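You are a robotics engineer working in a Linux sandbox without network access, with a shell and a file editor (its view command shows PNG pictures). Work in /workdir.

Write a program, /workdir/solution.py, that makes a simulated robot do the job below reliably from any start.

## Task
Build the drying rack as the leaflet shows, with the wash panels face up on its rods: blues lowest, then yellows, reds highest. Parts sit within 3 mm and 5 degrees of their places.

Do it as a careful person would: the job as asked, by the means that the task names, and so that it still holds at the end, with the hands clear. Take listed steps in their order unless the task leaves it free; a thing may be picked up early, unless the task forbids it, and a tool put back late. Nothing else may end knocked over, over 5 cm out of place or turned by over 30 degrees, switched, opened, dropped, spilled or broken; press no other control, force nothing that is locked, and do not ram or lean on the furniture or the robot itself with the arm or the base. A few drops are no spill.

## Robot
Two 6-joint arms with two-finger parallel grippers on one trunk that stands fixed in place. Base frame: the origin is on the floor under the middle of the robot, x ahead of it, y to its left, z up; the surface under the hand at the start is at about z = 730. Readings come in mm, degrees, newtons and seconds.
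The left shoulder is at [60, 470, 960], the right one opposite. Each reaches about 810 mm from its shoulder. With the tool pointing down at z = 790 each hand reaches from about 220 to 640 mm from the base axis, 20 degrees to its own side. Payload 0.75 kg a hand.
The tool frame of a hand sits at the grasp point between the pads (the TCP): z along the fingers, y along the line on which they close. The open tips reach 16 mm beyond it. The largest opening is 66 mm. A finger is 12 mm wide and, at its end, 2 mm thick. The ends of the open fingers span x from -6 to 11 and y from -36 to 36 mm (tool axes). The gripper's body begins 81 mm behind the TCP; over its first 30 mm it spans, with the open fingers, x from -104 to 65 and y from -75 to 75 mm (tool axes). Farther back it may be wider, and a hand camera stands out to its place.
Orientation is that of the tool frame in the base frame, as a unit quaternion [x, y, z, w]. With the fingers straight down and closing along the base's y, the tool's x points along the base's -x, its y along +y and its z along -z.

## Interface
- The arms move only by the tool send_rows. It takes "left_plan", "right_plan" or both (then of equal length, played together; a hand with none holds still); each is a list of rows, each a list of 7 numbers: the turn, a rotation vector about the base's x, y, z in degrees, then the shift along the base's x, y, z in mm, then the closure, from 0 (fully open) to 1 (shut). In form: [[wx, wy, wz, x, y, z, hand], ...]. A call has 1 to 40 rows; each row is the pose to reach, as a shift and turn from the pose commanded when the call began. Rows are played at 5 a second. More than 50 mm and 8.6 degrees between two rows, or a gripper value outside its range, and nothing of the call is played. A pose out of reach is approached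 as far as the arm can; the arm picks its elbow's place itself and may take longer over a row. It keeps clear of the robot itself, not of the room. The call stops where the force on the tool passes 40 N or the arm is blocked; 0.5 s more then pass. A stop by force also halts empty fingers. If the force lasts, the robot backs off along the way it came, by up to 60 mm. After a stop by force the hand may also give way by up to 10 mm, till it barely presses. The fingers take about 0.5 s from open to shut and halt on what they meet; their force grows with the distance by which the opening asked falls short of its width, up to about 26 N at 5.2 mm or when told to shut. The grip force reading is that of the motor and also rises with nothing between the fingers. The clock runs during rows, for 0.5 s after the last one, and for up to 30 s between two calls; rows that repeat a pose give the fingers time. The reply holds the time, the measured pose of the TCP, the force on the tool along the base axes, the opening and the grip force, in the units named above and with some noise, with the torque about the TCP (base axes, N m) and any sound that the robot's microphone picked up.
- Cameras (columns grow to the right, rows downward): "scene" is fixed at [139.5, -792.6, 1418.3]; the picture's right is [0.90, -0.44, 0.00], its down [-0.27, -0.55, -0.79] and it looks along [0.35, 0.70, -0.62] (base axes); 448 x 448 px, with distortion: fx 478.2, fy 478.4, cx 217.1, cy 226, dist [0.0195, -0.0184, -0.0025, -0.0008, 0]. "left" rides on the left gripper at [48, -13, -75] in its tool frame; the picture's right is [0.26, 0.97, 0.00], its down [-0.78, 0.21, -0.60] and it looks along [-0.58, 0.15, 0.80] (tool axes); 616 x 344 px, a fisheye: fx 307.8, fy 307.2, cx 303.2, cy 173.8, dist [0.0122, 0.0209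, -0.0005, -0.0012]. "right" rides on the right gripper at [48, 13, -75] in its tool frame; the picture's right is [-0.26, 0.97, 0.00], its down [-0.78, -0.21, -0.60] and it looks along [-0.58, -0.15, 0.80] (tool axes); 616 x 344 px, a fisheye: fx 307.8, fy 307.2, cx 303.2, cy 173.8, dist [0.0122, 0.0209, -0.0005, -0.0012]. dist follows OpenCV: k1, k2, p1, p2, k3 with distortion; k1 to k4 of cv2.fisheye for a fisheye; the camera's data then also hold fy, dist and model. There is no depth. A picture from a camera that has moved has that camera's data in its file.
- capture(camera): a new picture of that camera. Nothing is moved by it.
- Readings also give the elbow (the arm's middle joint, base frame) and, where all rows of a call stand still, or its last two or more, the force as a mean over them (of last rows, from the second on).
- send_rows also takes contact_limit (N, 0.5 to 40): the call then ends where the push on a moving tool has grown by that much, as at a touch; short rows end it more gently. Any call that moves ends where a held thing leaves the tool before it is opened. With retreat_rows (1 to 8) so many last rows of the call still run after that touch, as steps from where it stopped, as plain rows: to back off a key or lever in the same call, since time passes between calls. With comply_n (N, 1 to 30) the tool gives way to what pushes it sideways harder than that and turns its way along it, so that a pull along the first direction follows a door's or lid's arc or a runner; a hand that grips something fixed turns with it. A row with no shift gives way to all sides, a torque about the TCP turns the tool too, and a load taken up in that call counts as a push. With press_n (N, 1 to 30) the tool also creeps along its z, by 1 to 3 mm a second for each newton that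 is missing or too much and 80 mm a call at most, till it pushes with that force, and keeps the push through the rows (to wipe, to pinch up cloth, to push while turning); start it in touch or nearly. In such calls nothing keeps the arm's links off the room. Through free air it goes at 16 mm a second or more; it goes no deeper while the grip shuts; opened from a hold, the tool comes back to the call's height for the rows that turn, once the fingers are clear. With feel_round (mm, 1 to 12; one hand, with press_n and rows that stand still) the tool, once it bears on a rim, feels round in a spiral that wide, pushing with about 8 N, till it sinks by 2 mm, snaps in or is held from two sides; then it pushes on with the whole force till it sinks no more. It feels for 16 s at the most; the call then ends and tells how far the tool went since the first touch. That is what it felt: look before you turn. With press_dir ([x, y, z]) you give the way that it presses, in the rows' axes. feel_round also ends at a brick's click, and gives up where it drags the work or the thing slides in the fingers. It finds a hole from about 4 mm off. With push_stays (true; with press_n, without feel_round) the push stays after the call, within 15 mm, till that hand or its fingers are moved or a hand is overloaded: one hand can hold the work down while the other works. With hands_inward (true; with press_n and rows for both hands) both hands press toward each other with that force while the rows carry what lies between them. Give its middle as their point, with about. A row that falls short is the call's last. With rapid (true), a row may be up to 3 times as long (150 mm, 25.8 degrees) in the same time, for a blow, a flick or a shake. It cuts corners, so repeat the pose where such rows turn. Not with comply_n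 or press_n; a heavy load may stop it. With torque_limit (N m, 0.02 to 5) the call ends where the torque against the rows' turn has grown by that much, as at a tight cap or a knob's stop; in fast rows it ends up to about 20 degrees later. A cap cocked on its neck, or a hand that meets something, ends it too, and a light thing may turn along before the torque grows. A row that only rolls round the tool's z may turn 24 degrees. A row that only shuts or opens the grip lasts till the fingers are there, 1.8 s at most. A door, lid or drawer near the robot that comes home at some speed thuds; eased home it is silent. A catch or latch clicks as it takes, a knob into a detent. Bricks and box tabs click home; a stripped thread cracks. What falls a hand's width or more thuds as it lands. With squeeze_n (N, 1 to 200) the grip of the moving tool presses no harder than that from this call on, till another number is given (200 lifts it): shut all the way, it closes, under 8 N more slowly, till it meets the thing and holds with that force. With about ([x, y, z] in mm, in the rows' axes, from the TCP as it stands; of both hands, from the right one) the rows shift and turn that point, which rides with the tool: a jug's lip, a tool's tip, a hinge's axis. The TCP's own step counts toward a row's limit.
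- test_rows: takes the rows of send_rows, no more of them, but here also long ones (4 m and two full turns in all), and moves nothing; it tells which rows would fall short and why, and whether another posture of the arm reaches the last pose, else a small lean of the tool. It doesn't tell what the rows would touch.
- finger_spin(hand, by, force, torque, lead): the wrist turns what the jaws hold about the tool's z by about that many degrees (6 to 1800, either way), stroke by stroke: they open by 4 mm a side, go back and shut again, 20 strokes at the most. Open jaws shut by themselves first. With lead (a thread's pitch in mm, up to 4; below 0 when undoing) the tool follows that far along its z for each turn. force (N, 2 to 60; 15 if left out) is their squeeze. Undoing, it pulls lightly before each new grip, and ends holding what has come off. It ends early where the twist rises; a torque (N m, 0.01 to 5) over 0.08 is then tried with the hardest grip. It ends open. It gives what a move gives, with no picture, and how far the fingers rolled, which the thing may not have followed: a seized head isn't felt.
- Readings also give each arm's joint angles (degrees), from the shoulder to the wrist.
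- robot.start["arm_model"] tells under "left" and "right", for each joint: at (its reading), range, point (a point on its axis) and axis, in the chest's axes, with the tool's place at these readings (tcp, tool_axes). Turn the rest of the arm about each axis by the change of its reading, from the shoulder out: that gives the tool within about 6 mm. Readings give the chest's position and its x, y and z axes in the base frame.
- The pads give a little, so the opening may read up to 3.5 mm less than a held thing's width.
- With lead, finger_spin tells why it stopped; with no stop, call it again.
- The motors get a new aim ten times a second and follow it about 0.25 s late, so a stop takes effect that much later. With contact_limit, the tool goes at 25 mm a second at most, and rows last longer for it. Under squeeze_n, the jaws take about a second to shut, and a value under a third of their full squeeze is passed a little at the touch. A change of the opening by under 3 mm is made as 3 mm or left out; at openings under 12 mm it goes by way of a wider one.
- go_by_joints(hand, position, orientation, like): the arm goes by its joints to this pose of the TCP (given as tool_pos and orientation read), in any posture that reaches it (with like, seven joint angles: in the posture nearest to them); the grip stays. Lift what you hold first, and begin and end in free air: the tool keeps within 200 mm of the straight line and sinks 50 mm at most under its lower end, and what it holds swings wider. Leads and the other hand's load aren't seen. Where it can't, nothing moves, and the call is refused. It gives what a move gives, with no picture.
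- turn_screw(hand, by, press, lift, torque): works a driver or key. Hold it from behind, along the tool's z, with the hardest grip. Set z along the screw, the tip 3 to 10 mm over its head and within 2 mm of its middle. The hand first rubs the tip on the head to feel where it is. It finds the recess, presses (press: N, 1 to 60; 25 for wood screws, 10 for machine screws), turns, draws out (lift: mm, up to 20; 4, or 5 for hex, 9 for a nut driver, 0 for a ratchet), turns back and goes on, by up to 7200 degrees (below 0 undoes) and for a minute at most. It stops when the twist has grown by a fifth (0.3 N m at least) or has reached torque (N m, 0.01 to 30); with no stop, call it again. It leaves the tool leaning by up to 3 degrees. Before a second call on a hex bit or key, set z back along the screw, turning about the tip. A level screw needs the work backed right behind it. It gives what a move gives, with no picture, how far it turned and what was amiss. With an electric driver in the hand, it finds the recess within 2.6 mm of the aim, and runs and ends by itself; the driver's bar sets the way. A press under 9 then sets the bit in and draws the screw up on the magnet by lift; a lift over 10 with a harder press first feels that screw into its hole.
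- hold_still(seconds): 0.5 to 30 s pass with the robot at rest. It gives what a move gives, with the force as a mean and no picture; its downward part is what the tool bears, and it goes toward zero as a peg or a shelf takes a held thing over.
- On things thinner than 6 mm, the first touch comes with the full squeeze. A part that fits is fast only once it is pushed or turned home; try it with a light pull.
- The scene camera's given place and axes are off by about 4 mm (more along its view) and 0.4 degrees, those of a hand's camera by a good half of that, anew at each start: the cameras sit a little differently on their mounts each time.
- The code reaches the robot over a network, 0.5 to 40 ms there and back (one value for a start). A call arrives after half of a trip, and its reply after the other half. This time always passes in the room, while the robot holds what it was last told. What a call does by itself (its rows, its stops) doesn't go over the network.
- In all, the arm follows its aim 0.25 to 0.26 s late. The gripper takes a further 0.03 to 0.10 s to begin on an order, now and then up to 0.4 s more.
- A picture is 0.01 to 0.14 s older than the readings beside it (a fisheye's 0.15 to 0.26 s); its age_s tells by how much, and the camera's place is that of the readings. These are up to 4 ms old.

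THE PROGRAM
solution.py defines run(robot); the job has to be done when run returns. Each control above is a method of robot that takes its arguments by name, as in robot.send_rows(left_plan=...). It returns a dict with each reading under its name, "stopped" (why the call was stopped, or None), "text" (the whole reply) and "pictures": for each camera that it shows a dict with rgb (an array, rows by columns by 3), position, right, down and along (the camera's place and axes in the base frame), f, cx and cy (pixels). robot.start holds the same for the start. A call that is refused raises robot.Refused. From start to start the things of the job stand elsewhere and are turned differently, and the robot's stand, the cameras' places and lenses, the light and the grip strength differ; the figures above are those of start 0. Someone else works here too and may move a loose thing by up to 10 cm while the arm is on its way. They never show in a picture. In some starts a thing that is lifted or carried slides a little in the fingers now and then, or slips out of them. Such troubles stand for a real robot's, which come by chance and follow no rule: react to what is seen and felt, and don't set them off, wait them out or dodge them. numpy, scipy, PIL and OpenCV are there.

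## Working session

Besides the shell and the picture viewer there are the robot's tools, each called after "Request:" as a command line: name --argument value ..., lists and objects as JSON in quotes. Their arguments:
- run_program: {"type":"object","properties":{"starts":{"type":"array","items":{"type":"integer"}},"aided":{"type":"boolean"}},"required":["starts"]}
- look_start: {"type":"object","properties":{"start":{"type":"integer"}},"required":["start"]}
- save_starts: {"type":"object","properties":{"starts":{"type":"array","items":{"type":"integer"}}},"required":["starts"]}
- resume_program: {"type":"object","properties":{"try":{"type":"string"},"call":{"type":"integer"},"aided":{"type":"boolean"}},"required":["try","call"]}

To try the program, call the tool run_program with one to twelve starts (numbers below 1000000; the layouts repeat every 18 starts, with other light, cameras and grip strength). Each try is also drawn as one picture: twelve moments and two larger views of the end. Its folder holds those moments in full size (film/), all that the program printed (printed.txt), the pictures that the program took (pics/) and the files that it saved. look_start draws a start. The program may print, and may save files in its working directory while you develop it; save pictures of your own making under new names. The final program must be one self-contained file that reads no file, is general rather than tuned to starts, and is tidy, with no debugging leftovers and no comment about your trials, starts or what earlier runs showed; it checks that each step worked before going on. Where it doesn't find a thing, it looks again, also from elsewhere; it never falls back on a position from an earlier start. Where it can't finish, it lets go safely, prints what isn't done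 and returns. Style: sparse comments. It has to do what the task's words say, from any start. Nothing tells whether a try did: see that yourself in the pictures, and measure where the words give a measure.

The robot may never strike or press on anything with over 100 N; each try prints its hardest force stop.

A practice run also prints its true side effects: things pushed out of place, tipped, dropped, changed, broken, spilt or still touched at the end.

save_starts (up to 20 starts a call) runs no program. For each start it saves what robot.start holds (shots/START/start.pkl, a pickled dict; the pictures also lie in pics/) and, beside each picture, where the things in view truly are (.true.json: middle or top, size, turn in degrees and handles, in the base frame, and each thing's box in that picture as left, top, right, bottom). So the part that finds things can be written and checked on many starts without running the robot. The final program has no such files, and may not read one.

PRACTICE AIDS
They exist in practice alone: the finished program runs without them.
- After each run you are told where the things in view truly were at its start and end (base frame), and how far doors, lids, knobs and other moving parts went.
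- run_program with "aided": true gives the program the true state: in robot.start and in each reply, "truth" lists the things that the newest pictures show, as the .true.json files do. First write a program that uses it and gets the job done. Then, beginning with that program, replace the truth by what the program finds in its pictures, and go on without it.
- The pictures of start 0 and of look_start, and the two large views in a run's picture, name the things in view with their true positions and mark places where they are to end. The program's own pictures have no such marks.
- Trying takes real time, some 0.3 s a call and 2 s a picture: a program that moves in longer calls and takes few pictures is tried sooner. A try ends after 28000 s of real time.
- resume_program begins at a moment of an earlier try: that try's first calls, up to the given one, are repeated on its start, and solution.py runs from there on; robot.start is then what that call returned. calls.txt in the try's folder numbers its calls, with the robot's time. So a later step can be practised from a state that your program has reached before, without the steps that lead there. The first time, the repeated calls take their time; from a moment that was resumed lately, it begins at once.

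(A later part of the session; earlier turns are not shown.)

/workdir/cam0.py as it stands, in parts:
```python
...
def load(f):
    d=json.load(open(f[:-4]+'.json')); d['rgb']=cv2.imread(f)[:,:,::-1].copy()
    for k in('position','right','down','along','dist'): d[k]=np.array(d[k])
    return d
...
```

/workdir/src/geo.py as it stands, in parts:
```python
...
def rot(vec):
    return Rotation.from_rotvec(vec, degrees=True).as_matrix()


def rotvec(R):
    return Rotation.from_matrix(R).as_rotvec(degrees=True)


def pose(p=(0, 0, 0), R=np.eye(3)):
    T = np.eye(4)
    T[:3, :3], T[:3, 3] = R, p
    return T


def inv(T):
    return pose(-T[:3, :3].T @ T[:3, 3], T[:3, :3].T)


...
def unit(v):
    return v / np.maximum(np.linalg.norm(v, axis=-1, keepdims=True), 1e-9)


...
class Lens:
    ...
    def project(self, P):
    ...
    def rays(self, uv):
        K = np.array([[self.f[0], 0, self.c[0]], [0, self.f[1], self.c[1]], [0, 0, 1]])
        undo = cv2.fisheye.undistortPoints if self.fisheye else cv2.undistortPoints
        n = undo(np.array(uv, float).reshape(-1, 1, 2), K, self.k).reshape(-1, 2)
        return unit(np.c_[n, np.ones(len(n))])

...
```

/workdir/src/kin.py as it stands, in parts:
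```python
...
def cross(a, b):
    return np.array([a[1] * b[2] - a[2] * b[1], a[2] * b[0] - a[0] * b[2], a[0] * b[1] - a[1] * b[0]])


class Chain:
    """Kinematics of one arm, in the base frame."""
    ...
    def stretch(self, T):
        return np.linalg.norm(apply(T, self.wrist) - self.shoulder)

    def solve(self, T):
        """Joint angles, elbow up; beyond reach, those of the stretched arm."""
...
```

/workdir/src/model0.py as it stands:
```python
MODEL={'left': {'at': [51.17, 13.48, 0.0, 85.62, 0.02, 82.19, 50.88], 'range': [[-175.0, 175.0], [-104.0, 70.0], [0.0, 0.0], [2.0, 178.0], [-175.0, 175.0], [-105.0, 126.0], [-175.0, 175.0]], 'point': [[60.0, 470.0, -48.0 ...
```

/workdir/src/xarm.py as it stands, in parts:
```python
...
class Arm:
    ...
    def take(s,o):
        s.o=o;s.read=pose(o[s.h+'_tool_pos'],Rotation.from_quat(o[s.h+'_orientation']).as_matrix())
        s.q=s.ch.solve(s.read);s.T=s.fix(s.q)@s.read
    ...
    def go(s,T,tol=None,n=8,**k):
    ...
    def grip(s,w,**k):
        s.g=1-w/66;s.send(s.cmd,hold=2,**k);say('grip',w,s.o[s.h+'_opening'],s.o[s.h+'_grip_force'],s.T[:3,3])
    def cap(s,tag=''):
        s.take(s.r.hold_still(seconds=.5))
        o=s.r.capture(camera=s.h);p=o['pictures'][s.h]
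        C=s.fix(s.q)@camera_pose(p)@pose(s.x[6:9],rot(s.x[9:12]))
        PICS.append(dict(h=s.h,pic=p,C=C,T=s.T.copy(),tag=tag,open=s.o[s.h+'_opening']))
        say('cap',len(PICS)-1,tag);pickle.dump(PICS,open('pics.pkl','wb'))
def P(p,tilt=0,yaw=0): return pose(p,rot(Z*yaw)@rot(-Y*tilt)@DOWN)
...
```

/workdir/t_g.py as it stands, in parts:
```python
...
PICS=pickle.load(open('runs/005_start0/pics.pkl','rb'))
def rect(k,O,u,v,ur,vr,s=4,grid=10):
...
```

View /workdir/v/a.png

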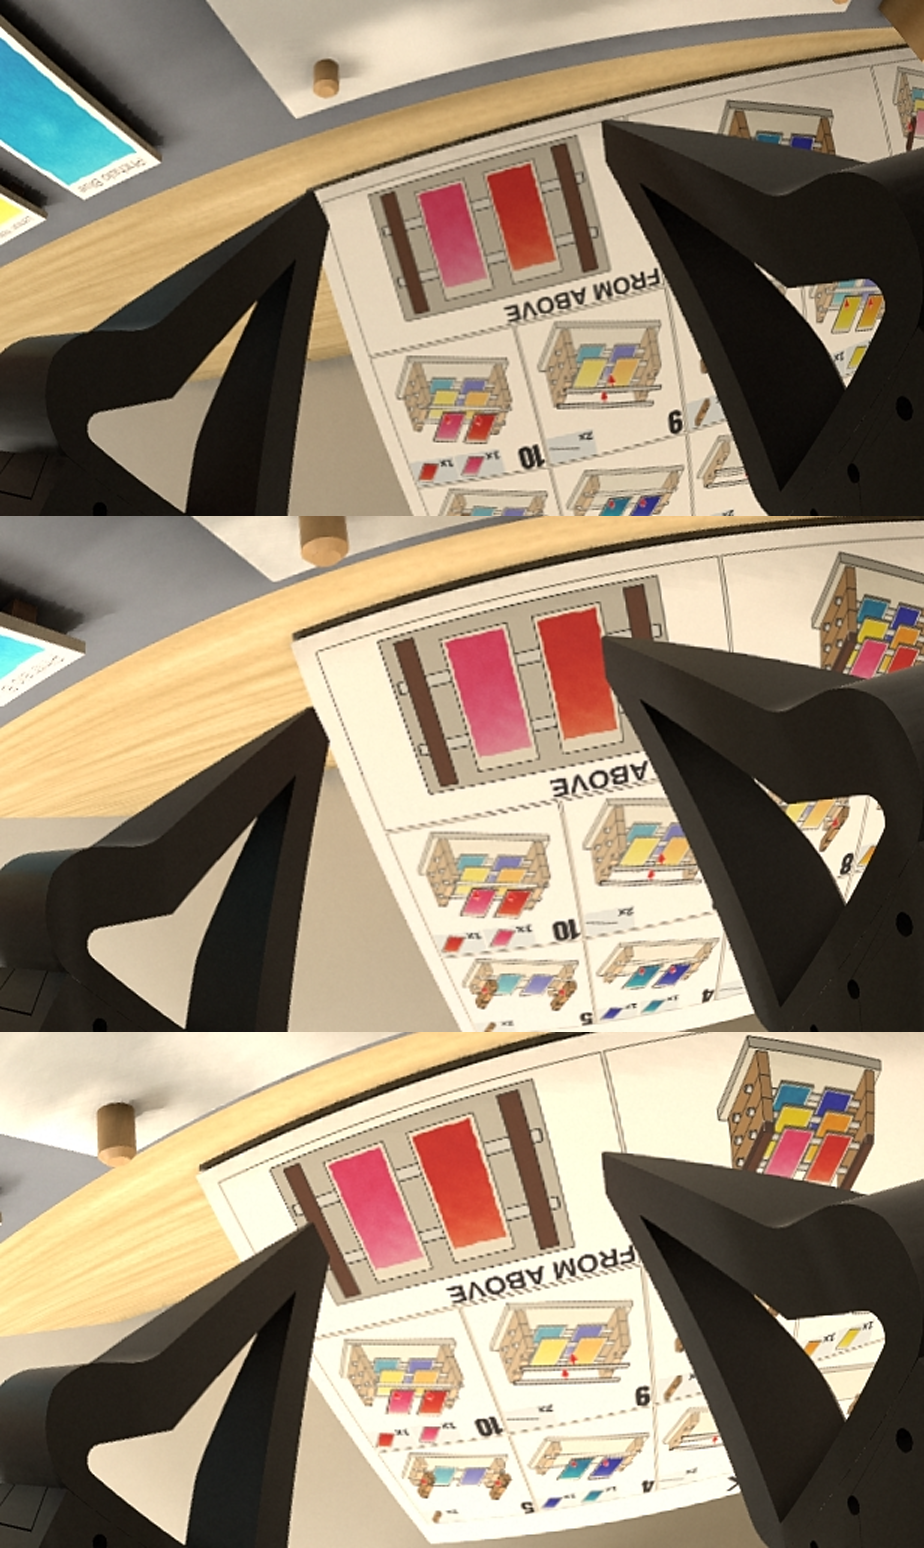

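```bash
cd /workdir && export OMP_NUM_THREADS=1 && cat > t_h.py <<'E'
from t_g import *
# corners of the base drawing in pic 14 and 12 (px of the 1.5x montage)
def do(k,cs,off):
    p=PICS[k];L=Lens(p['pic']);uv=(np.array(cs,float)-[0,off]+.5)/1.5-.5
    r=L.rays(uv);n=r[:,:2]/r[:,2:]
    dst=np.array([[-110,-70],[110,-70],[110,70],[-110,70]],float)
    H,_=cv2.findHomography(dst,n)
    s=5;U,V=np.meshgrid(np.arange(-125,125,1/s),np.arange(-80,80,1/s))
    q=np.stack([U,V,np.ones_like(U)],-1)@H.T;q=q/q[...,2:];q=L.project(q).astype(np.float32)
    im=cv2.remap(p['pic']['rgb'][:,:,::-1],q[...,0],q[...,1],cv2.INTER_CUBIC)
    for a in range(-120,125,10):
        x=int((a+125)*s);im[::6,x]=(0,255,0);cv2.putText(im,str(a),(x+1,10),0,.33,(0,0,255),1)
    for a in range(-70,80,10):
        y=int((a+80)*s);im[y,::6]=(0,255,0);cv2.putText(im,str(a),(0,y+10),0,.33,(0,0,255),1)
    return im
a=do(14,[(272,1167),(533,1079),(574,1246),(335,1305)],1032)
b=do(12,[(369,194),(577,135),(610,269),(406,321)],0)
cv2.imwrite('v/a.png',np.vstack([a,b]))
E
python3 t_h.py
```

```text
(no output)
```

View /workdir/v/a.png

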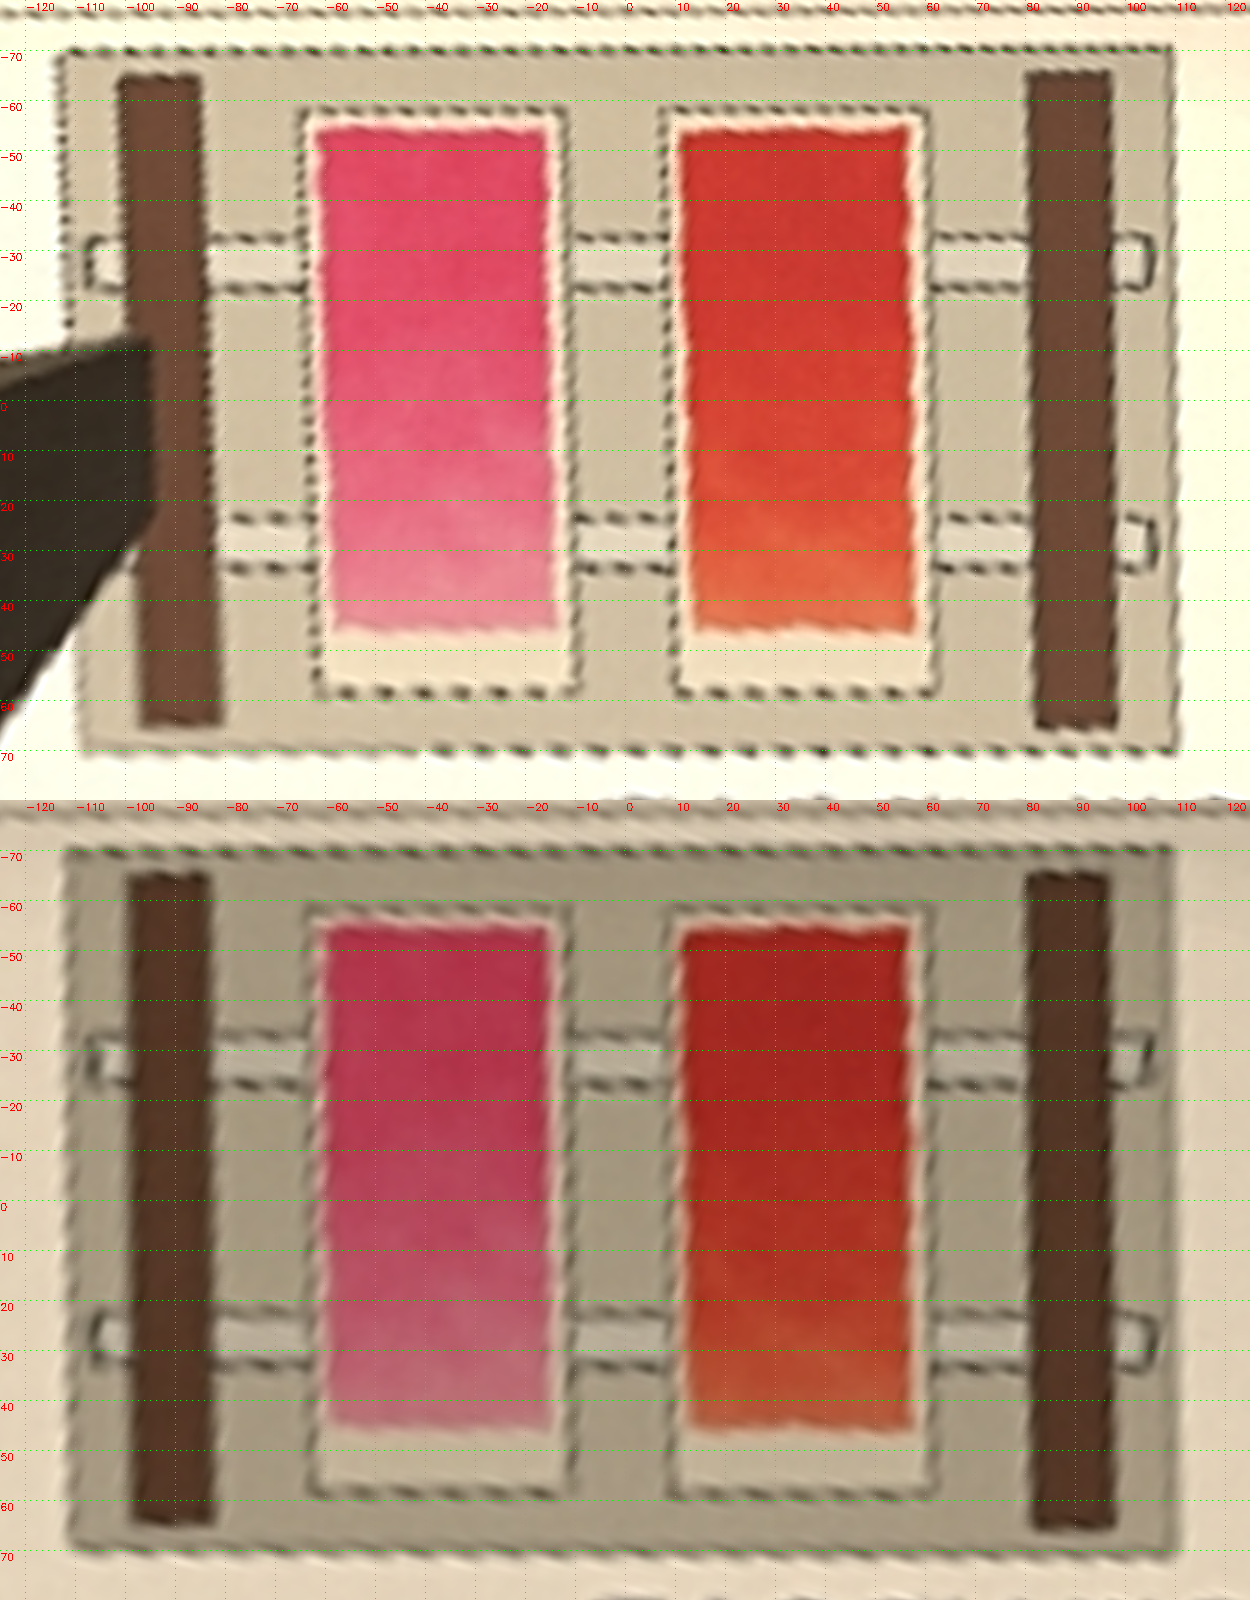

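```bash
cd /workdir && export OMP_NUM_THREADS=1
cat > t_h.py <<'E'
from t_g import *
g=lambda k,s:cv2.resize((255*(PICS[k]['pic']['rgb'][:,:,::-1]/255.)**.55).astype(np.uint8),None,fx=s,fy=s,interpolation=cv2.INTER_CUBIC)
cv2.imwrite('v/a.png',np.vstack([np.hstack([g(a,1.2),g(b,1.2)]) for a,b in((20,21),(0,4),(17,15),(7,9),(10,11))]))
E
python3 t_h.py
```

```text
(no output)
```

View /workdir/v/a.png

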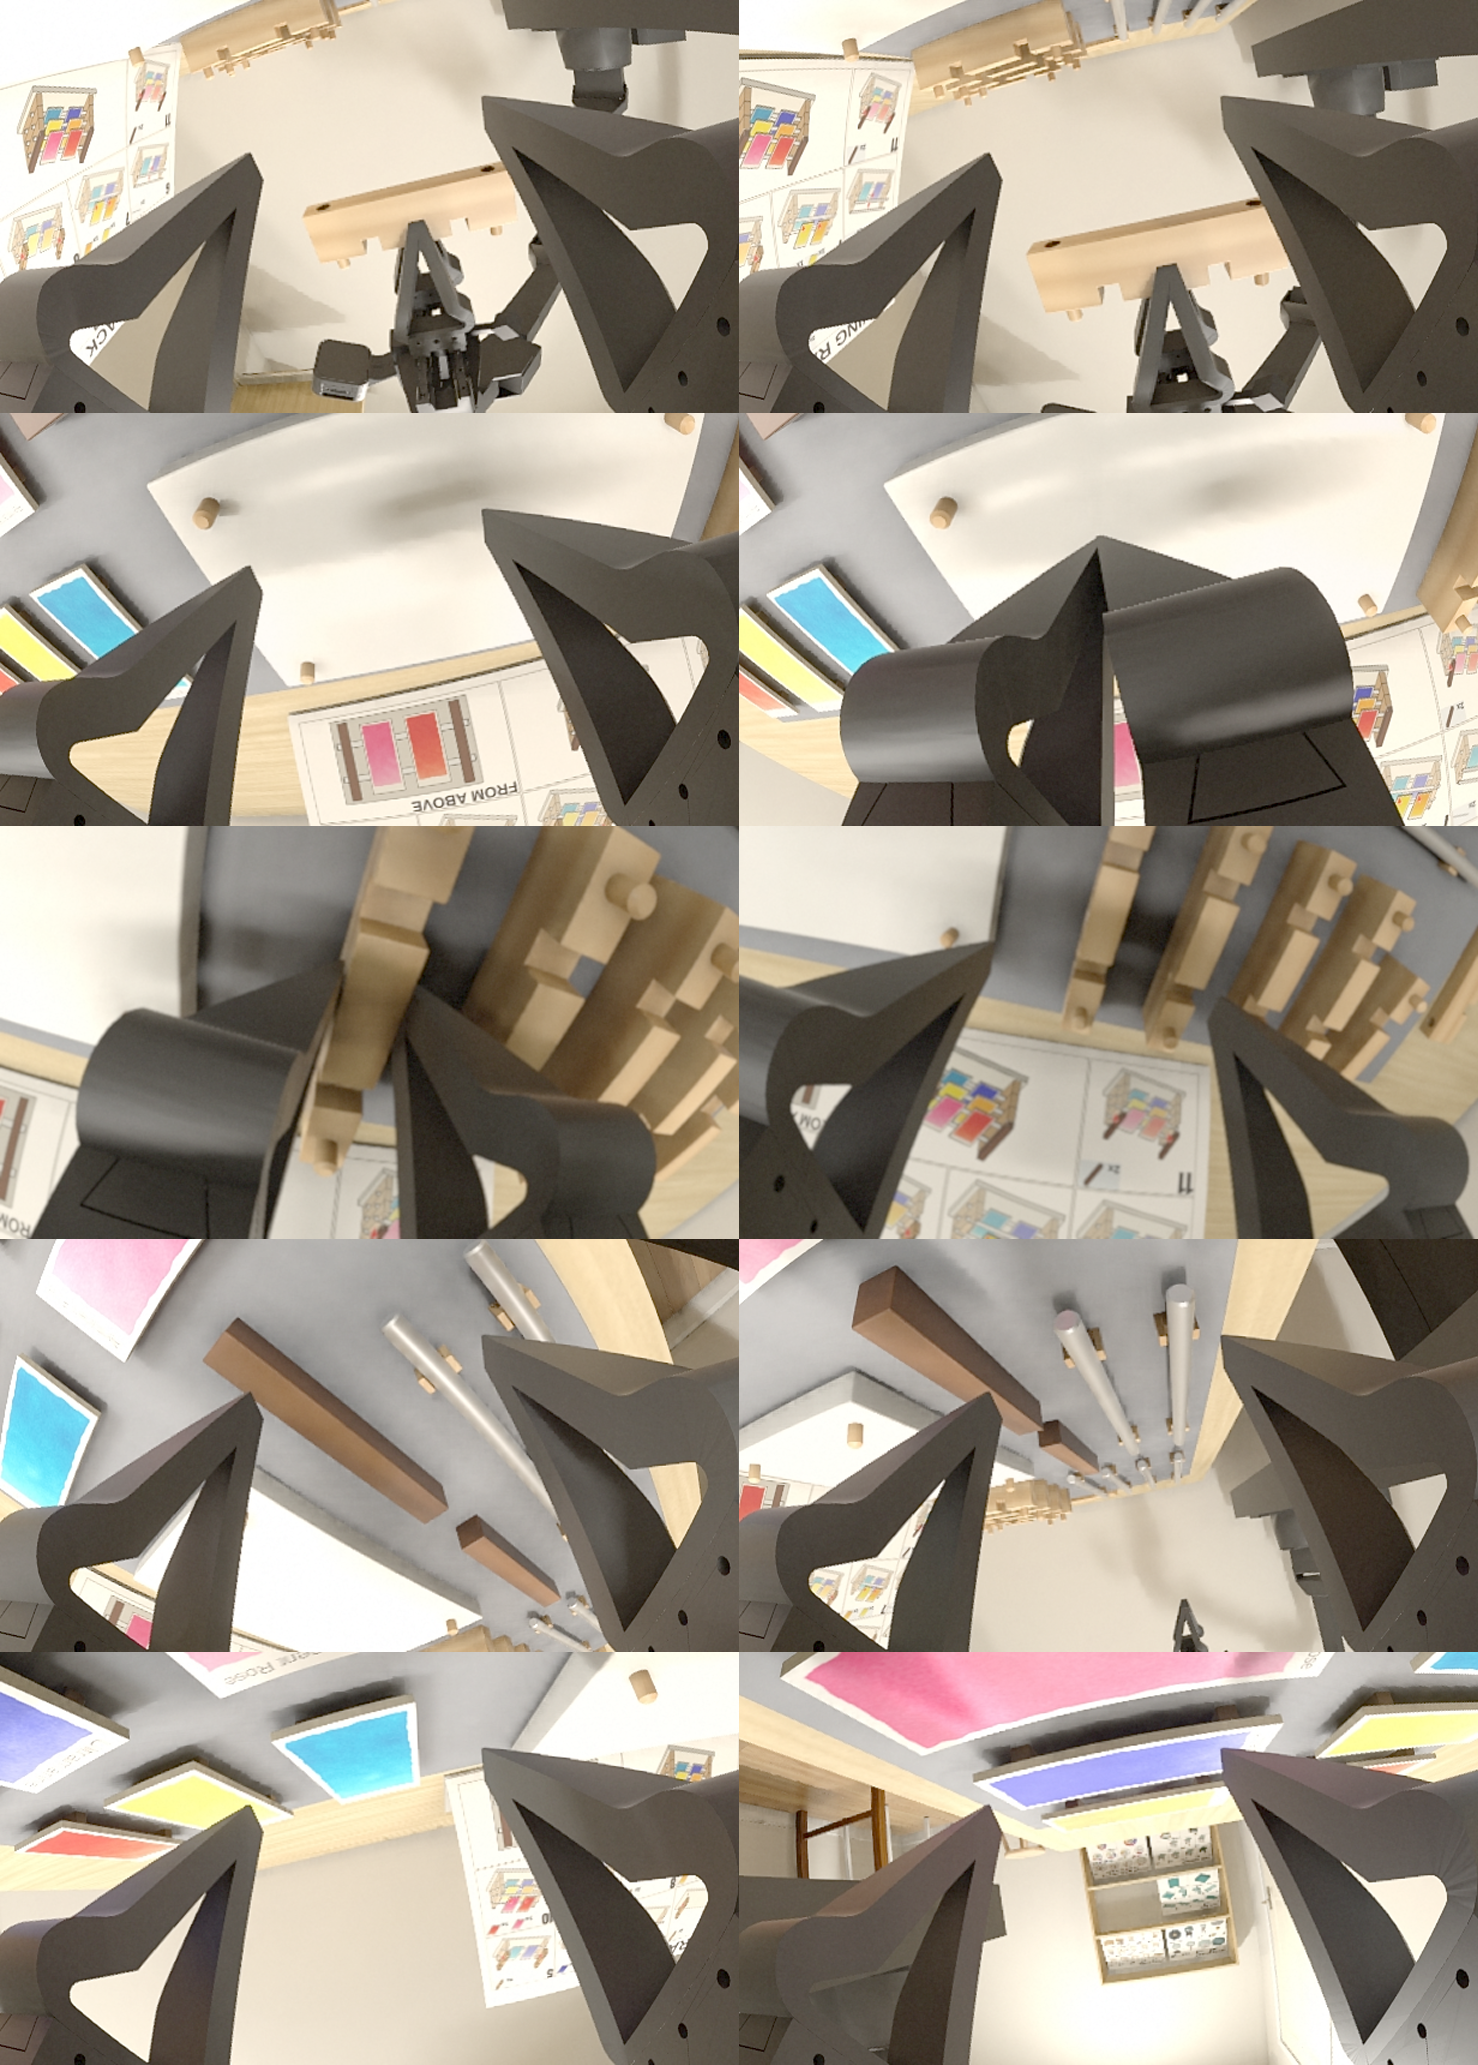

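```bash
cd /workdir && export OMP_NUM_THREADS=1 && ls runs/006_start0 runs/007_start0 runs/008_start0 && cat t_fr.py && sed -n '/^def run/,$p' solution.py && head -c 2500 runs/008_start0/out.txt
```

```text
runs/006_start0:
calls.txt
film
film.png
log.pkl
pics
printed.txt
solution.py

runs/007_start0:
calls.txt
film
film.png
pics
printed.txt
solution.py

runs/008_start0:
calls.txt
film
film.png
log.pkl
pics
printed.txt
solution.py
import pickle,sys
exec(open('src/geo.py').read()+open('src/kin.py').read())
np.set_printoptions(precision=2,suppress=True,linewidth=200,formatter={'float':lambda v:'%5.2f'%v})
for run in sys.argv[1:]:
  M,LOG=pickle.load(open(f'runs/{run}/log.pkl','rb'))
  ch={h:Chain(M[h],pose((0,0,960))) for h in('left','right')};G={}
  for k,(h,tag,T,o) in enumerate(LOG):
    c=ch[h];q=np.array(o[h+'_joint angles'])[c.used];lead=c.solve(T)-q
    G.setdefault((tag,h),[]).append(np.r_[gap(pose(o[h+'_tool_pos'],Rotation.from_quat(o[h+'_orientation']).as_matrix()),T),lead])
  for (tag,h),v in sorted(G.items()):
    if tag: print(h[0],'%-9s'%tag,'sd',np.std(v,0)[:6],'joint sd',np.std(v,0)[6:],'mean',np.mean(v,0)[:3])
def run(robot):
    LOG=[];rng=np.random.default_rng(0)
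    for h,sg in(('left',1),('right',-1)):
        ch=Chain(robot.start['arm_model'][h],pose((0,0,960)));o=robot.start
        cmd=pose(o[h+'_tool_pos'],Rotation.from_quat(o[h+'_orientation']).as_matrix())
        def play(Ts,tag=''):
            nonlocal cmd
            rows=[[*map(float,gap(T,cmd)[3:]),*map(float,gap(T,cmd)[:3]),0] for T in Ts]
            o=robot.send_rows(**{h+'_plan':rows});cmd=Ts[-1]
            LOG.append((h,tag,cmd,{k:v for k,v in o.items() if k not in('pictures','text')}))
        def line(A,B,step=30):
            d=gap(B,A);n=int(max(np.linalg.norm(d[:3])/step,np.linalg.norm(d[3:])/6))+1
            return [nudged(A,d*(i+1)/n) for i in range(n)]
        for k,T in enumerate((P((470,sg*130,850)),P((560,sg*80,840),35))):
            play(line(cmd,T)+[T]*3)
            A=np.array([.5,1.3,-1.1,.5,-.6,.5])
            for mode in ('none','d1 1','d1 1.3','d1 1.6','d2 1','d2 1.3','d2 1.6','d3 1.2','app'):
                for i in range(8):
                    t=nudged(T,np.r_[rng.uniform(-4,4,3),rng.uniform(-.7,.7,3)]);q=ch.solve(t);f=lambda s:ch.forward(q+A*s)@inv(ch.forward(q))@t
                    if mode=='none': Ts=[t]*3
                    elif mode=='app': Ts=[f(-1.5)]+[f(-3)]*2+[f(-3+.5*j) for j in range(1,7)]+[t]
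                    else:
                        per=int(mode[1]);a=float(mode[3:]);n=12 if per==1 else 8
                        Ts=[f(a*(-1)**j*(1-.7*j/n)) for j in range(n) for _ in range(per)]+[t]
                    play(Ts,'%d %s'%(k,mode))
        play(line(cmd,P((330,sg*300,960))))
    pickle.dump((robot.start['arm_model'],LOG),open('log.pkl','wb'))head: cannot open 'runs/008_start0/out.txt' for reading: No such file or directory
```

```bash
cd /workdir && export OMP_NUM_THREADS=1 && cat > t_fr2.py <<'E'
import pickle,sys
exec(open('src/geo.py').read()+open('src/kin.py').read())
np.set_printoptions(precision=2,suppress=True,linewidth=200,formatter={'float':lambda v:'%5.2f'%v})
M,LOG=pickle.load(open('runs/006_start0/log.pkl','rb'))[:2]
print(type(M),len(LOG),[type(x) for x in LOG[0]])
import collections
print(collections.Counter((e[0],e[1]) for e in LOG))
E
python3 t_fr2.py; sed -n '/^def run/,$p' runs/006_start0/solution.py; python3 t_fr.py 008_start0
```

```text
<class 'dict'> 224 [<class 'str'>, <class 'str'>, <class 'numpy.ndarray'>, <class 'dict'>]
Counter({('left', 'tri0'): 30, ('left', 'tri1'): 30, ('left', 'tri2'): 30, ('right', 'tri0'): 30, ('right', 'tri1'): 30, ('right', 'tri2'): 30, ('left', 'wait'): 18, ('right', 'wait'): 18, ('left', 'big'): 3, ('right', 'big'): 3, ('left', ''): 1, ('right', ''): 1})
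def run(robot):
    LOG=[]
    for h,sg in(('left',1),('right',-1)):
        ch=Chain(robot.start['arm_model'][h],pose((0,0,960)));o=robot.start
        cmd=pose(o[h+'_tool_pos'],Rotation.from_quat(o[h+'_orientation']).as_matrix())
        def send(T,hold=0,tag=''):
            nonlocal cmd
            d=gap(T,cmd);n=int(max(np.linalg.norm(d[:3])/30,np.linalg.norm(d[3:])/6))+1
            rows=[[*map(float,d[3:]*(i+1)/n),*map(float,d[:3]*(i+1)/n),0] for i in range(n)];rows+=[rows[-1]]*hold
            o=robot.send_rows(**{h+'_plan':rows});cmd=T
            LOG.append((h,tag,T,{k:v for k,v in o.items() if k not in('pictures','text')}))
        for k,T in enumerate((P((330,sg*300,860)),P((480,sg*130,850)),P((560,sg*80,840),35))):
            send(T,3,'big');q=ch.solve(T)
            for i in range(3): send(T,1,'wait')
            A=np.array([.8,1.4,1.6,.8,1.,.8])*(1 if k==0 else .8)
            for s in list(np.arange(1,7)/6)+list(np.arange(5,-7,-1)/6)+list(np.arange(-5,7)/6):
                send(ch.forward(q+A*s*[1,1,-1,1,1,1]),0,'tri%d'%k)
            for i in range(3): send(cmd,1,'wait')
        send(P((330,sg*300,960)))
    pickle.dump((robot.start['arm_model'],LOG),open('log.pkl','wb'))
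l 0 app     sd [ 0.52  0.67  0.35  0.08  0.09  0.13] joint sd [ 0.07  0.16  0.31  0.10  0.19  0.14] mean [-1.86  5.01 -1.54]
r 0 app     sd [ 0.46  0.45  0.42  0.09  0.18  0.14] joint sd [ 0.11  0.13  0.19  0.14  0.21  0.23] mean [-2.65 -5.84  0.19]
l 0 d1 1    sd [ 0.56  0.69  1.99  0.17  0.14  0.12] joint sd [ 0.06  0.26  0.14  0.07  0.15  0.13] mean [-3.12  2.02 -6.41]
r 0 d1 1    sd [ 1.26  0.87  3.12  0.18  0.29  0.11] joint sd [ 0.12  0.26  0.25  0.08  0.24  0.09] mean [-3.94 -3.28 -6.33]
l 0 d1 1.3  sd [ 0.72  0.69  1.89  0.13  0.15  0.10] joint sd [ 0.06  0.24  0.19  0.08  0.18  0.06] mean [-3.10  2.24 -6.91]
r 0 d1 1.3  sd [ 0.63  0.91  1.75  0.17  0.11  0.08] joint sd [ 0.09  0.19  0.22  0.09  0.18  0.10] mean [-4.25 -2.97 -6.94]
l 0 d1 1.6  sd [ 0.63  0.39  1.19  0.09  0.09  0.10] joint sd [ 0.04  0.09  0.32  0.07  0.23  0.06] mean [-3.24  2.40 -6.88]
r 0 d1 1.6  sd [ 0.34  0.84  1.37  0.16  0.11  0.09] joint sd [ 0.07  0.17  0.21  0.07  0.18  0.12] mean [-5.19 -3.16 -6.72]
l 0 d2 1    sd [ 0.59  0.66  1.53  0.17  0.17  0.09] joint sd [ 0.08  0.18  0.18  0.06  0.12  0.07] mean [-3.03  2.37 -6.49]
r 0 d2 1    sd [ 0.38  0.96  0.69  0.15  0.08  0.06] joint sd [ 0.07  0.05  0.16  0.09  0.14  0.12] mean [-4.71 -3.57 -5.92]
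l 0 d2 1.3  sd [ 0.58  0.55  1.06  0.13  0.14  0.10] joint sd [ 0.08  0.19  0.19  0.08  0.14  0.14] mean [-3.53  2.07 -6.69]
r 0 d2 1.3  sd [ 0.80  0.54  1.16  0.17  0.14  0.07] joint sd [ 0.03  0.16  0.32  0.06  0.27  0.06] mean [-4.68 -3.44 -5.57]
l 0 d2 1.6  sd [ 0.90  0.76  0.87  0.05  0.11  0.09] joint sd [ 0.07  0.29  0.42  0.07  0.28  0.14] mean [-3.77  3.12 -7.09]
r 0 d2 1.6  sd [ 0.36  0.76  0.58  0.11  0.10  0.08] joint sd [ 0.10  0.11  0.14  0.12  0.16  0.09] mean [-5.09 -3.86 -6.85]
l 0 d3 1.2  sd [ 1.00  0.73  1.01  0.14  0.13  0.12] joint sd [ 0.07  0.14  0.34  0.11  0.20  0.11] mean [-3.32  2.92 -6.86]
r 0 d3 1.2  sd [ 0.67  0.65  2.05  0.19  0.08  0.06] joint sd [ 0.06  0.17  0.26  0.09  0.21  0.06] mean [-5.07 -3.72 -6.11]
l 0 none    sd [ 0.93  1.37  3.84  0.25  0.20  0.33] joint sd [ 0.19  0.44  0.41  0.18  0.30  0.40] mean [-3.01  2.98 -5.03]
r 0 none    sd [ 1.57  1.31  2.30  0.19  0.16  0.26] joint sd [ 0.18  0.44  0.52  0.17  0.21  0.33] mean [-4.65 -1.47 -2.60]
l 1 app     sd [ 0.43  0.52  0.29  0.10  0.07  0.10] joint sd [ 0.05  0.11  0.22  0.15  0.15  0.23] mean [-1.96  5.71 -5.02]
r 1 app     sd [ 0.35  0.42  0.34  0.18  0.07  0.10] joint sd [ 0.06  0.08  0.19  0.09  0.17  0.16] mean [-2.29 -6.49 -2.99]
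l 1 d1 1    sd [ 0.92  0.65  2.37  0.15  0.14  0.19] joint sd [ 0.08  0.21  0.24  0.14  0.17  0.11] mean [-3.40  2.32 -9.97]
r 1 d1 1    sd [ 1.17  1.23  3.62  0.27  0.29  0.21] joint sd [ 0.11  0.38  0.28  0.15  0.19  0.23] mean [-5.12 -3.63 -10.58]
l 1 d1 1.3  sd [ 0.87  0.72  2.05  0.15  0.19  0.17] joint sd [ 0.05  0.16  0.23  0.18  0.17  0.19] mean [-3.70  3.21 -11.70]
r 1 d1 1.3  sd [ 0.88  0.86  2.27  0.13  0.17  0.11] joint sd [ 0.10  0.24  0.36  0.12  0.20  0.17] mean [-4.75 -4.17 -10.98]
l 1 d1 1.6  sd [ 0.65  1.00  1.94  0.16  0.14  0.11] joint sd [ 0.08  0.15  0.22  0.08  0.17  0.17] mean [-3.45  3.11 -11.33]
r 1 d1 1.6  sd [ 0.47  0.91  1.94  0.14  0.14  0.14] joint sd [ 0.06  0.14  0.19  0.12  0.16  0.12] mean [-4.96 -4.40 -11.66]
l 1 d2 1    sd [ 0.52  0.67  1.77  0.18  0.10  0.14] joint sd [ 0.04  0.13  0.23  0.14  0.18  0.15] mean [-3.23  4.21 -12.35]
r 1 d2 1    sd [ 0.91  0.84  1.87  0.20  0.13  0.09] joint sd [ 0.08  0.14  0.30  0.13  0.23  0.18] mean [-4.85 -4.61 -11.34]
l 1 d2 1.3  sd [ 0.48  1.10  1.32  0.18  0.11  0.13] joint sd [ 0.09  0.14  0.25  0.10  0.25  0.12] mean [-3.65  3.91 -12.53]
r 1 d2 1.3  sd [ 0.65  0.60  0.87  0.12  0.14  0.09] joint sd [ 0.05  0.16  0.26  0.16  0.20  0.16] mean [-5.16 -4.52 -10.56]
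l 1 d2 1.6  sd [ 0.65  1.21  1.43  0.16  0.20  0.14] joint sd [ 0.10  0.19  0.36  0.19  0.15  0.30] mean [-3.74  4.36 -12.04]
r 1 d2 1.6  sd [ 0.62  0.99  0.96  0.13  0.07  0.18] joint sd [ 0.11  0.13  0.24  0.15  0.27  0.17] mean [-5.29 -4.59 -11.62]
l 1 d3 1.2  sd [ 0.44  0.96  2.13  0.15  0.13  0.14] joint sd [ 0.06  0.17  0.25  0.12  0.25  0.12] mean [-4.07  4.11 -11.81]
r 1 d3 1.2  sd [ 0.63  1.10  1.27  0.15  0.11  0.14] joint sd [ 0.08  0.13  0.22  0.21  0.18  0.19] mean [-5.38 -4.67 -11.03]
l 1 none    sd [ 1.36  1.71  4.41  0.34  0.30  0.18] joint sd [ 0.19  0.60  0.42  0.25  0.20  0.29] mean [-2.75  3.25 -10.02]
r 1 none    sd [ 1.74  1.46  5.01  0.42  0.26  0.25] joint sd [ 0.19  0.62  0.42  0.30  0.16  0.29] mean [-3.59 -5.12 -9.70]
```

```bash
cd /workdir && export OMP_NUM_THREADS=1 && python3 -c "import matplotlib; print(matplotlib.__version__)"; cat > t_fr2.py <<'E'
import pickle,sys
exec(open('src/geo.py').read()+open('src/kin.py').read())
np.set_printoptions(precision=2,suppress=True,linewidth=250,formatter={'float':lambda v:'%5.2f'%v})
M,LOG=pickle.load(open('runs/006_start0/log.pkl','rb'))[:2]
for h,tag in(('left','tri1'),):
  c=Chain(M[h],pose((0,0,960)))
  U=[];Q=[]
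  for e in LOG:
    if e[0]==h and e[1]==tag:
      o=e[3];U.append(c.solve(e[2]));Q.append(c.solve(pose(o[h+'_tool_pos'],Rotation.from_quat(o[h+'_orientation']).as_matrix())))
  U=np.array(U);Q=np.array(Q)
  for j in range(6): print(j,'u',(U-U[11])[:,j]);print(j,'q',(Q-U[11])[:,j])
print(LOG[5][3])
E
python3 t_fr2.py
```

```text
0 u [ 0.11  0.21  0.32  0.43  0.53  0.64  0.53  0.43  0.32  0.21  0.11  0.00 -0.11 -0.21 -0.32 -0.43 -0.53 -0.64 -0.53 -0.43 -0.32 -0.21 -0.11  0.00  0.11  0.21  0.32  0.43  0.53  0.64]
0 q [-0.23  0.00 -0.00  0.05  0.25  0.32  0.30  0.30  0.29  0.29  0.33  0.24  0.18 -0.08 -0.17 -0.24 -0.35 -0.57 -0.58 -0.58 -0.55 -0.52 -0.33 -0.24 -0.06 -0.01  0.08  0.08  0.13  0.23]
1 u [ 0.19  0.37  0.56  0.75  0.93  1.12  0.93  0.75  0.56  0.37  0.19  0.00 -0.19 -0.37 -0.56 -0.75 -0.93 -1.12 -0.93 -0.75 -0.56 -0.37 -0.19  0.00  0.19  0.37  0.56  0.75  0.93  1.12]
1 q [-0.66 -0.52 -0.15  0.01  0.04  0.32  0.31  0.31  0.33  0.33  0.36  0.33  0.26  0.29  0.32  0.27  0.10 -0.22 -0.24 -0.25 -0.31 -0.36 -0.31 -0.36 -0.35 -0.22 -0.16  0.18  0.29  0.33]
2 u [-0.21 -0.43 -0.64 -0.85 -1.07 -1.28 -1.07 -0.85 -0.64 -0.43 -0.21  0.00  0.21  0.43  0.64  0.85  1.07  1.28  1.07  0.85  0.64  0.43  0.21  0.00 -0.21 -0.43 -0.64 -0.85 -1.07 -1.28]
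2 q [ 1.44  1.28  1.08  0.81  0.73  0.49  0.42  0.42  0.39  0.39  0.34  0.40  0.90  0.81  0.83  1.05  1.41  1.95  1.97  1.97  1.94  1.99  1.68  1.69  1.31  1.11  0.98  0.58  0.44  0.39]
3 u [ 0.11  0.21  0.32  0.43  0.53  0.64  0.53  0.43  0.32  0.21  0.11  0.00 -0.11 -0.21 -0.32 -0.43 -0.53 -0.64 -0.53 -0.43 -0.32 -0.21 -0.11  0.00  0.11  0.21  0.32  0.43  0.53  0.64]
3 q [ 0.57  0.48  0.69  0.78  0.78  0.69  0.78  0.78  0.78  0.78  0.41  0.41  0.30  0.37  0.11  0.11  0.03  0.03  0.03  0.03 -0.09  0.01  0.01 -0.06  0.03  0.03  0.03  0.86  0.86  0.86]
4 u [ 0.13  0.27  0.40  0.53  0.67  0.80  0.67  0.53  0.40  0.27  0.13  0.00 -0.13 -0.27 -0.40 -0.53 -0.67 -0.80 -0.67 -0.53 -0.40 -0.27 -0.13  0.00  0.13  0.27  0.40  0.53  0.67  0.80]
4 q [-0.63 -0.54 -0.29 -0.24 -0.20 -0.16 -0.16 -0.16 -0.14 -0.14 -0.57 -0.60 -0.80 -0.65 -0.65 -0.81 -1.09 -1.31 -1.31 -1.30 -0.98 -1.06 -0.79 -0.84 -0.55 -0.47 -0.40 -0.10 -0.07 -0.06]
5 u [ 0.11  0.21  0.32  0.43  0.53  0.64  0.53  0.43  0.32  0.21  0.11  0.00 -0.11 -0.21 -0.32 -0.43 -0.53 -0.64 -0.53 -0.43 -0.32 -0.21 -0.11  0.00  0.11  0.21  0.32  0.43  0.53  0.64]
5 q [-0.28 -0.02  0.03 -0.06  0.03  0.24  0.19  0.19  0.19  0.19  0.21  0.24  0.21 -0.08 -0.20 -0.16 -0.70 -0.93 -0.94 -0.94 -0.87 -0.99 -0.33 -0.11 -0.07 -0.02  0.07  0.06  0.11  0.10]
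{'stopped': None, 'time_s': 6.7, 'left_tool_pos': [328.6, 299.3, 864.1], 'left_orientation': [-0.003, 1.0, -0.004, -0.004], 'left_force': [0.3, 0.2, 0.2], 'left_wrist_torque': [0.0, -0.01, 0.0], 'left_opening': 66.0, 'left_grip_force': 0.1, 'left_joint angles': [32.0, 5.1, 0.0, 124.1, 0.9, 50.9, 31.7], 'left_elbow': [133.1, 423.8, 1252.8], 'right_tool_pos': [334.4, -112.0, 1035.8], 'right_orientation': [-0.002, 1.0, -0.007, -0.008], 'right_force': [-0.4, 0.8, 0.5], 'right_wrist_torque': [-0.06, 0.01, -0.02], 'right_opening': 66.0, 'right_grip_force': 0.1, 'right_joint angles': [52.4, 19.4, 0.0, 68.2, 0.3, 93.6, 52.1], 'right_elbow': [155.1, -346.9, 1223.1], "left joints allow a turn about the tool's z of": [200.0, -140.0], 'chest position': [0.1, 0.1, 959.9], 'chest axes': [[1.0, 0.0, 0.0], [0.0, 1.0, 0.0], [0.0, 0.0, 1.0]]}Traceback (most recent call last):
  File "<string>", line 1, in <module>
    import matplotlib; print(matplotlib.__version__)
    ^^^^^^^^^^^^^^^^^
ModuleNotFoundError: No module named 'matplotlib'
```

```bash
cd /workdir && export OMP_NUM_THREADS=1 && cat > x1.py <<'E'
def look(h,eye,at,down):
    sg=1 if h=='left' else -1
    M=pose((48,-13*sg,-75),rot(rotvec(np.array([[.26*sg,.97,0],[-.78,.21*sg,-.6],[-.58,.15*sg,.8]]).T)))
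    z=unit(np.array(at,float)-eye);x=unit(np.cross(down,z));return pose(eye,np.c_[x,np.cross(z,x),z])@inv(M)
def run(robot):
    L,R=Arm(robot,'left'),Arm(robot,'right')
    def obs(tag):
        L.take(robot.hold_still(seconds=.5));R.cap(tag);PICS[-1]['other']=L.T.copy();PICS[-1]['oopen']=L.o['left_opening']
    R.go(P((400,-200,950)))
    L.go(P((400,150,900)))
    R.go(look('right',(400,-100,900),(400,100,960),Z),hold=2)
    for yaw,tilt in((0,0),(30,0),(60,0),(90,0),(120,0),(-30,0),(-60,0),(-90,0),(-90,25),(0,25),(90,-25)):
        L.go(P((400,110,900),tilt,yaw),hold=2);obs('far')
    L.go(P((400,110,900)),hold=2)
    R.go(look('right',(400,-40,870),(400,100,910),Z),hold=2)
    for yaw in(0,45,90,-45,-90):
        L.go(P((400,110,900),0,yaw),hold=2);obs('near')
    L.grip(0);obs('shut')
    L.go(P((400,110,900),0,0),hold=2);obs('shut');L.grip(66)
    R.go(P((400,-250,950)));L.go(P((400,250,950)))
    for A,y in((L,0),(R,-60)):
        A.go(P((400,y,900)));A.go(P((460,y,800),15),hold=2)
        for w in(66,52,30,16,8): A.grip(w);A.cap('own')
        A.grip(66);A.go(P((400,y,900)));A.go(P((400,250 if A is L else -250,950)))
    pickle.dump(PICS,open('pics.pkl','wb'))
E
cat src/geo.py src/kin.py src/model0.py src/xarm.py x1.py | sed 's/;pickle.dump(PICS,open(.pics.pkl.,.wb.))//' > solution.py
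python3 - <<'E'
exec(open('solution.py').read())
c=Chain(MODEL['right'],pose((0,0,960)))
for T in(look('right',(400,-100,900),(400,100,960),Z),look('right',(400,-40,870),(400,100,910),Z)): print(T,c.stretch(T),c.solve(T))
c=Chain(MODEL['left'],pose((0,0,960)))
for yaw,tilt in((120,0),(-90,25),(90,-25)): T=P((400,110,900),tilt,yaw);print(c.stretch(T),c.solve(T))
E
```

```text
[[  0.3  -1.    0.  400.4]
 [ -0.3  -0.1   0.9 -12.5]
 [ -0.9  -0.2  -0.3 921.1]
 [  0.    0.    0.    1. ]] 434.963678607249 [  38.4   31.3   99.5   99.6   48.2 -142.4]
[[  0.3  -1.    0.  400.4]
 [ -0.3  -0.1   0.9  47.8]
 [ -0.9  -0.2  -0.4 889.9]
 [  0.    0.    0.    1. ]] 474.434277092324 [  44.2   40.7   88.1  101.3   43.  -140.2]
514.4322965605572 [ 46.6  31.5  75.    0.   73.6 166.6]
454.1786677471479 [ 39.   22.4  94.1  25.4  50.1 -65.2]
453.9951632560703 [ 39.   22.3  94.2  25.4  50.1 114.8]
```

```bash
cd /workdir && sed -i 's/(400,-100,900)/(400,-130,900)/; s/(400,-40,870)/(400,-65,870)/' x1.py && cat src/geo.py src/kin.py src/model0.py src/xarm.py x1.py | sed 's/;pickle.dump(PICS,open(.pics.pkl.,.wb.))//' > solution.py
```

```text
(no output)
```

Request:
run_program --starts '[0]'

```text
start 0: the program ran to its end; ended at 138 s after 120 calls; force stops 0; side effects: none; picture: runs/009_start0/film.png
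truly, at the start (base frame, mm): notched side middle [525.0, 120.0, 765.0], turned -90.0 degrees; rack rod middle [300.0, 240.0, 754.0], turned -90.0 degrees; ultramarine wash panel middle [364.0, -330.0, 753.0], turned -90.0 degrees; notched side middle [525.0, 168.0, 765.0], turned -90.0 degrees; rack rod middle [340.0, 240.0, 754.0], turned -90.0 degrees; phthalo blue wash panel middle [516.0, -245.0, 753.0], turned -90.0 degrees; notched side middle [525.0, 216.0, 765.0], turned -90.0 degrees; rack rod middle [380.0, 240.0, 754.0], turned -90.0 degrees; gamboge wash panel middle [364.0, -415.0, 753.0], turned -90.0 degrees; notched side middle [525.0, 264.0, 765.0], turned -90.0 degrees; rack rod middle [420.0, 240.0, 754.0], turned -90.0 degrees; lemon yellow wash panel middle [516.0, -330.0, 753.0], turned -90.0 degrees; notched side middle [562.0, 307.0, 765.0], turned 83.0 degrees; rack rod middle [300.0, -45.0, 754.0], turned -90.0 degrees; scarlet wash panel middle [516.0, -415.0, 753.0], turned -90.0 degrees; notched side middle [477.0, 426.0, 738.0], turned 6.0 degrees
truly, at the end (base frame, mm): notched side middle [525.0, 120.0, 765.0], turned -90.0 degrees; rack rod middle [300.0, 240.0, 754.0], turned -90.0 degrees; ultramarine wash panel middle [364.0, -330.0, 753.0], turned -90.0 degrees; notched side middle [525.0, 168.0, 765.0], turned -90.0 degrees; rack rod middle [340.0, 240.0, 754.0], turned -90.0 degrees; phthalo blue wash panel middle [516.0, -245.0, 753.0], turned -90.0 degrees; notched side middle [525.0, 216.0, 765.0], turned -90.0 degrees; rack rod middle [380.0, 240.0, 754.0], turned -90.0 degrees; gamboge wash panel middle [364.0, -415.0, 753.0], turned -90.0 degrees; notched side middle [525.0, 264.0, 765.0], turned -90.0 degrees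; rack rod middle [420.0, 240.0, 754.0], turned -90.0 degrees; lemon yellow wash panel middle [516.0, -330.0, 753.0], turned -90.0 degrees; notched side middle [562.0, 307.0, 765.0], turned 83.0 degrees; rack rod middle [300.0, -45.0, 754.0], turned -90.0 degrees; scarlet wash panel middle [516.0, -415.0, 753.0], turned -90.0 degrees; notched side middle [477.0, 426.0, 738.0], turned 6.0 degrees
```

```bash
cd /workdir && export OMP_NUM_THREADS=1 && cat > t_h.py <<'E'
import t_g
from t_g import *
PICS=t_g.PICS=pickle.load(open('runs/009_start0/pics.pkl','rb'))
def side(k,ax,off=0,s=3,ur=(-125,105),vr=(-170,30)):
    T=PICS[k]['other'];u=T[:3,ax];n=T[:3,1-ax]
    e=PICS[k]['C'][:3,3]-T[:3,3];return rect(k,T[:3,3]+n*off*np.sign(e@n),u,T[:3,2],ur,vr,s)
if __name__=='__main__':
  cv2.imwrite('v/a.png',np.vstack([np.hstack([side(0,0,0),side(3,1,0,ur=(-115,115))]),np.hstack([side(7,1,0,ur=(-115,115)),side(16,1,0,ur=(-115,115))]),np.hstack([side(13,1,0,6,(-70,45),(-80,25)),side(17,0,0,6,(-55,60),(-80,25))])]))
E
python3 t_h.py
```

```text
(no output)
```

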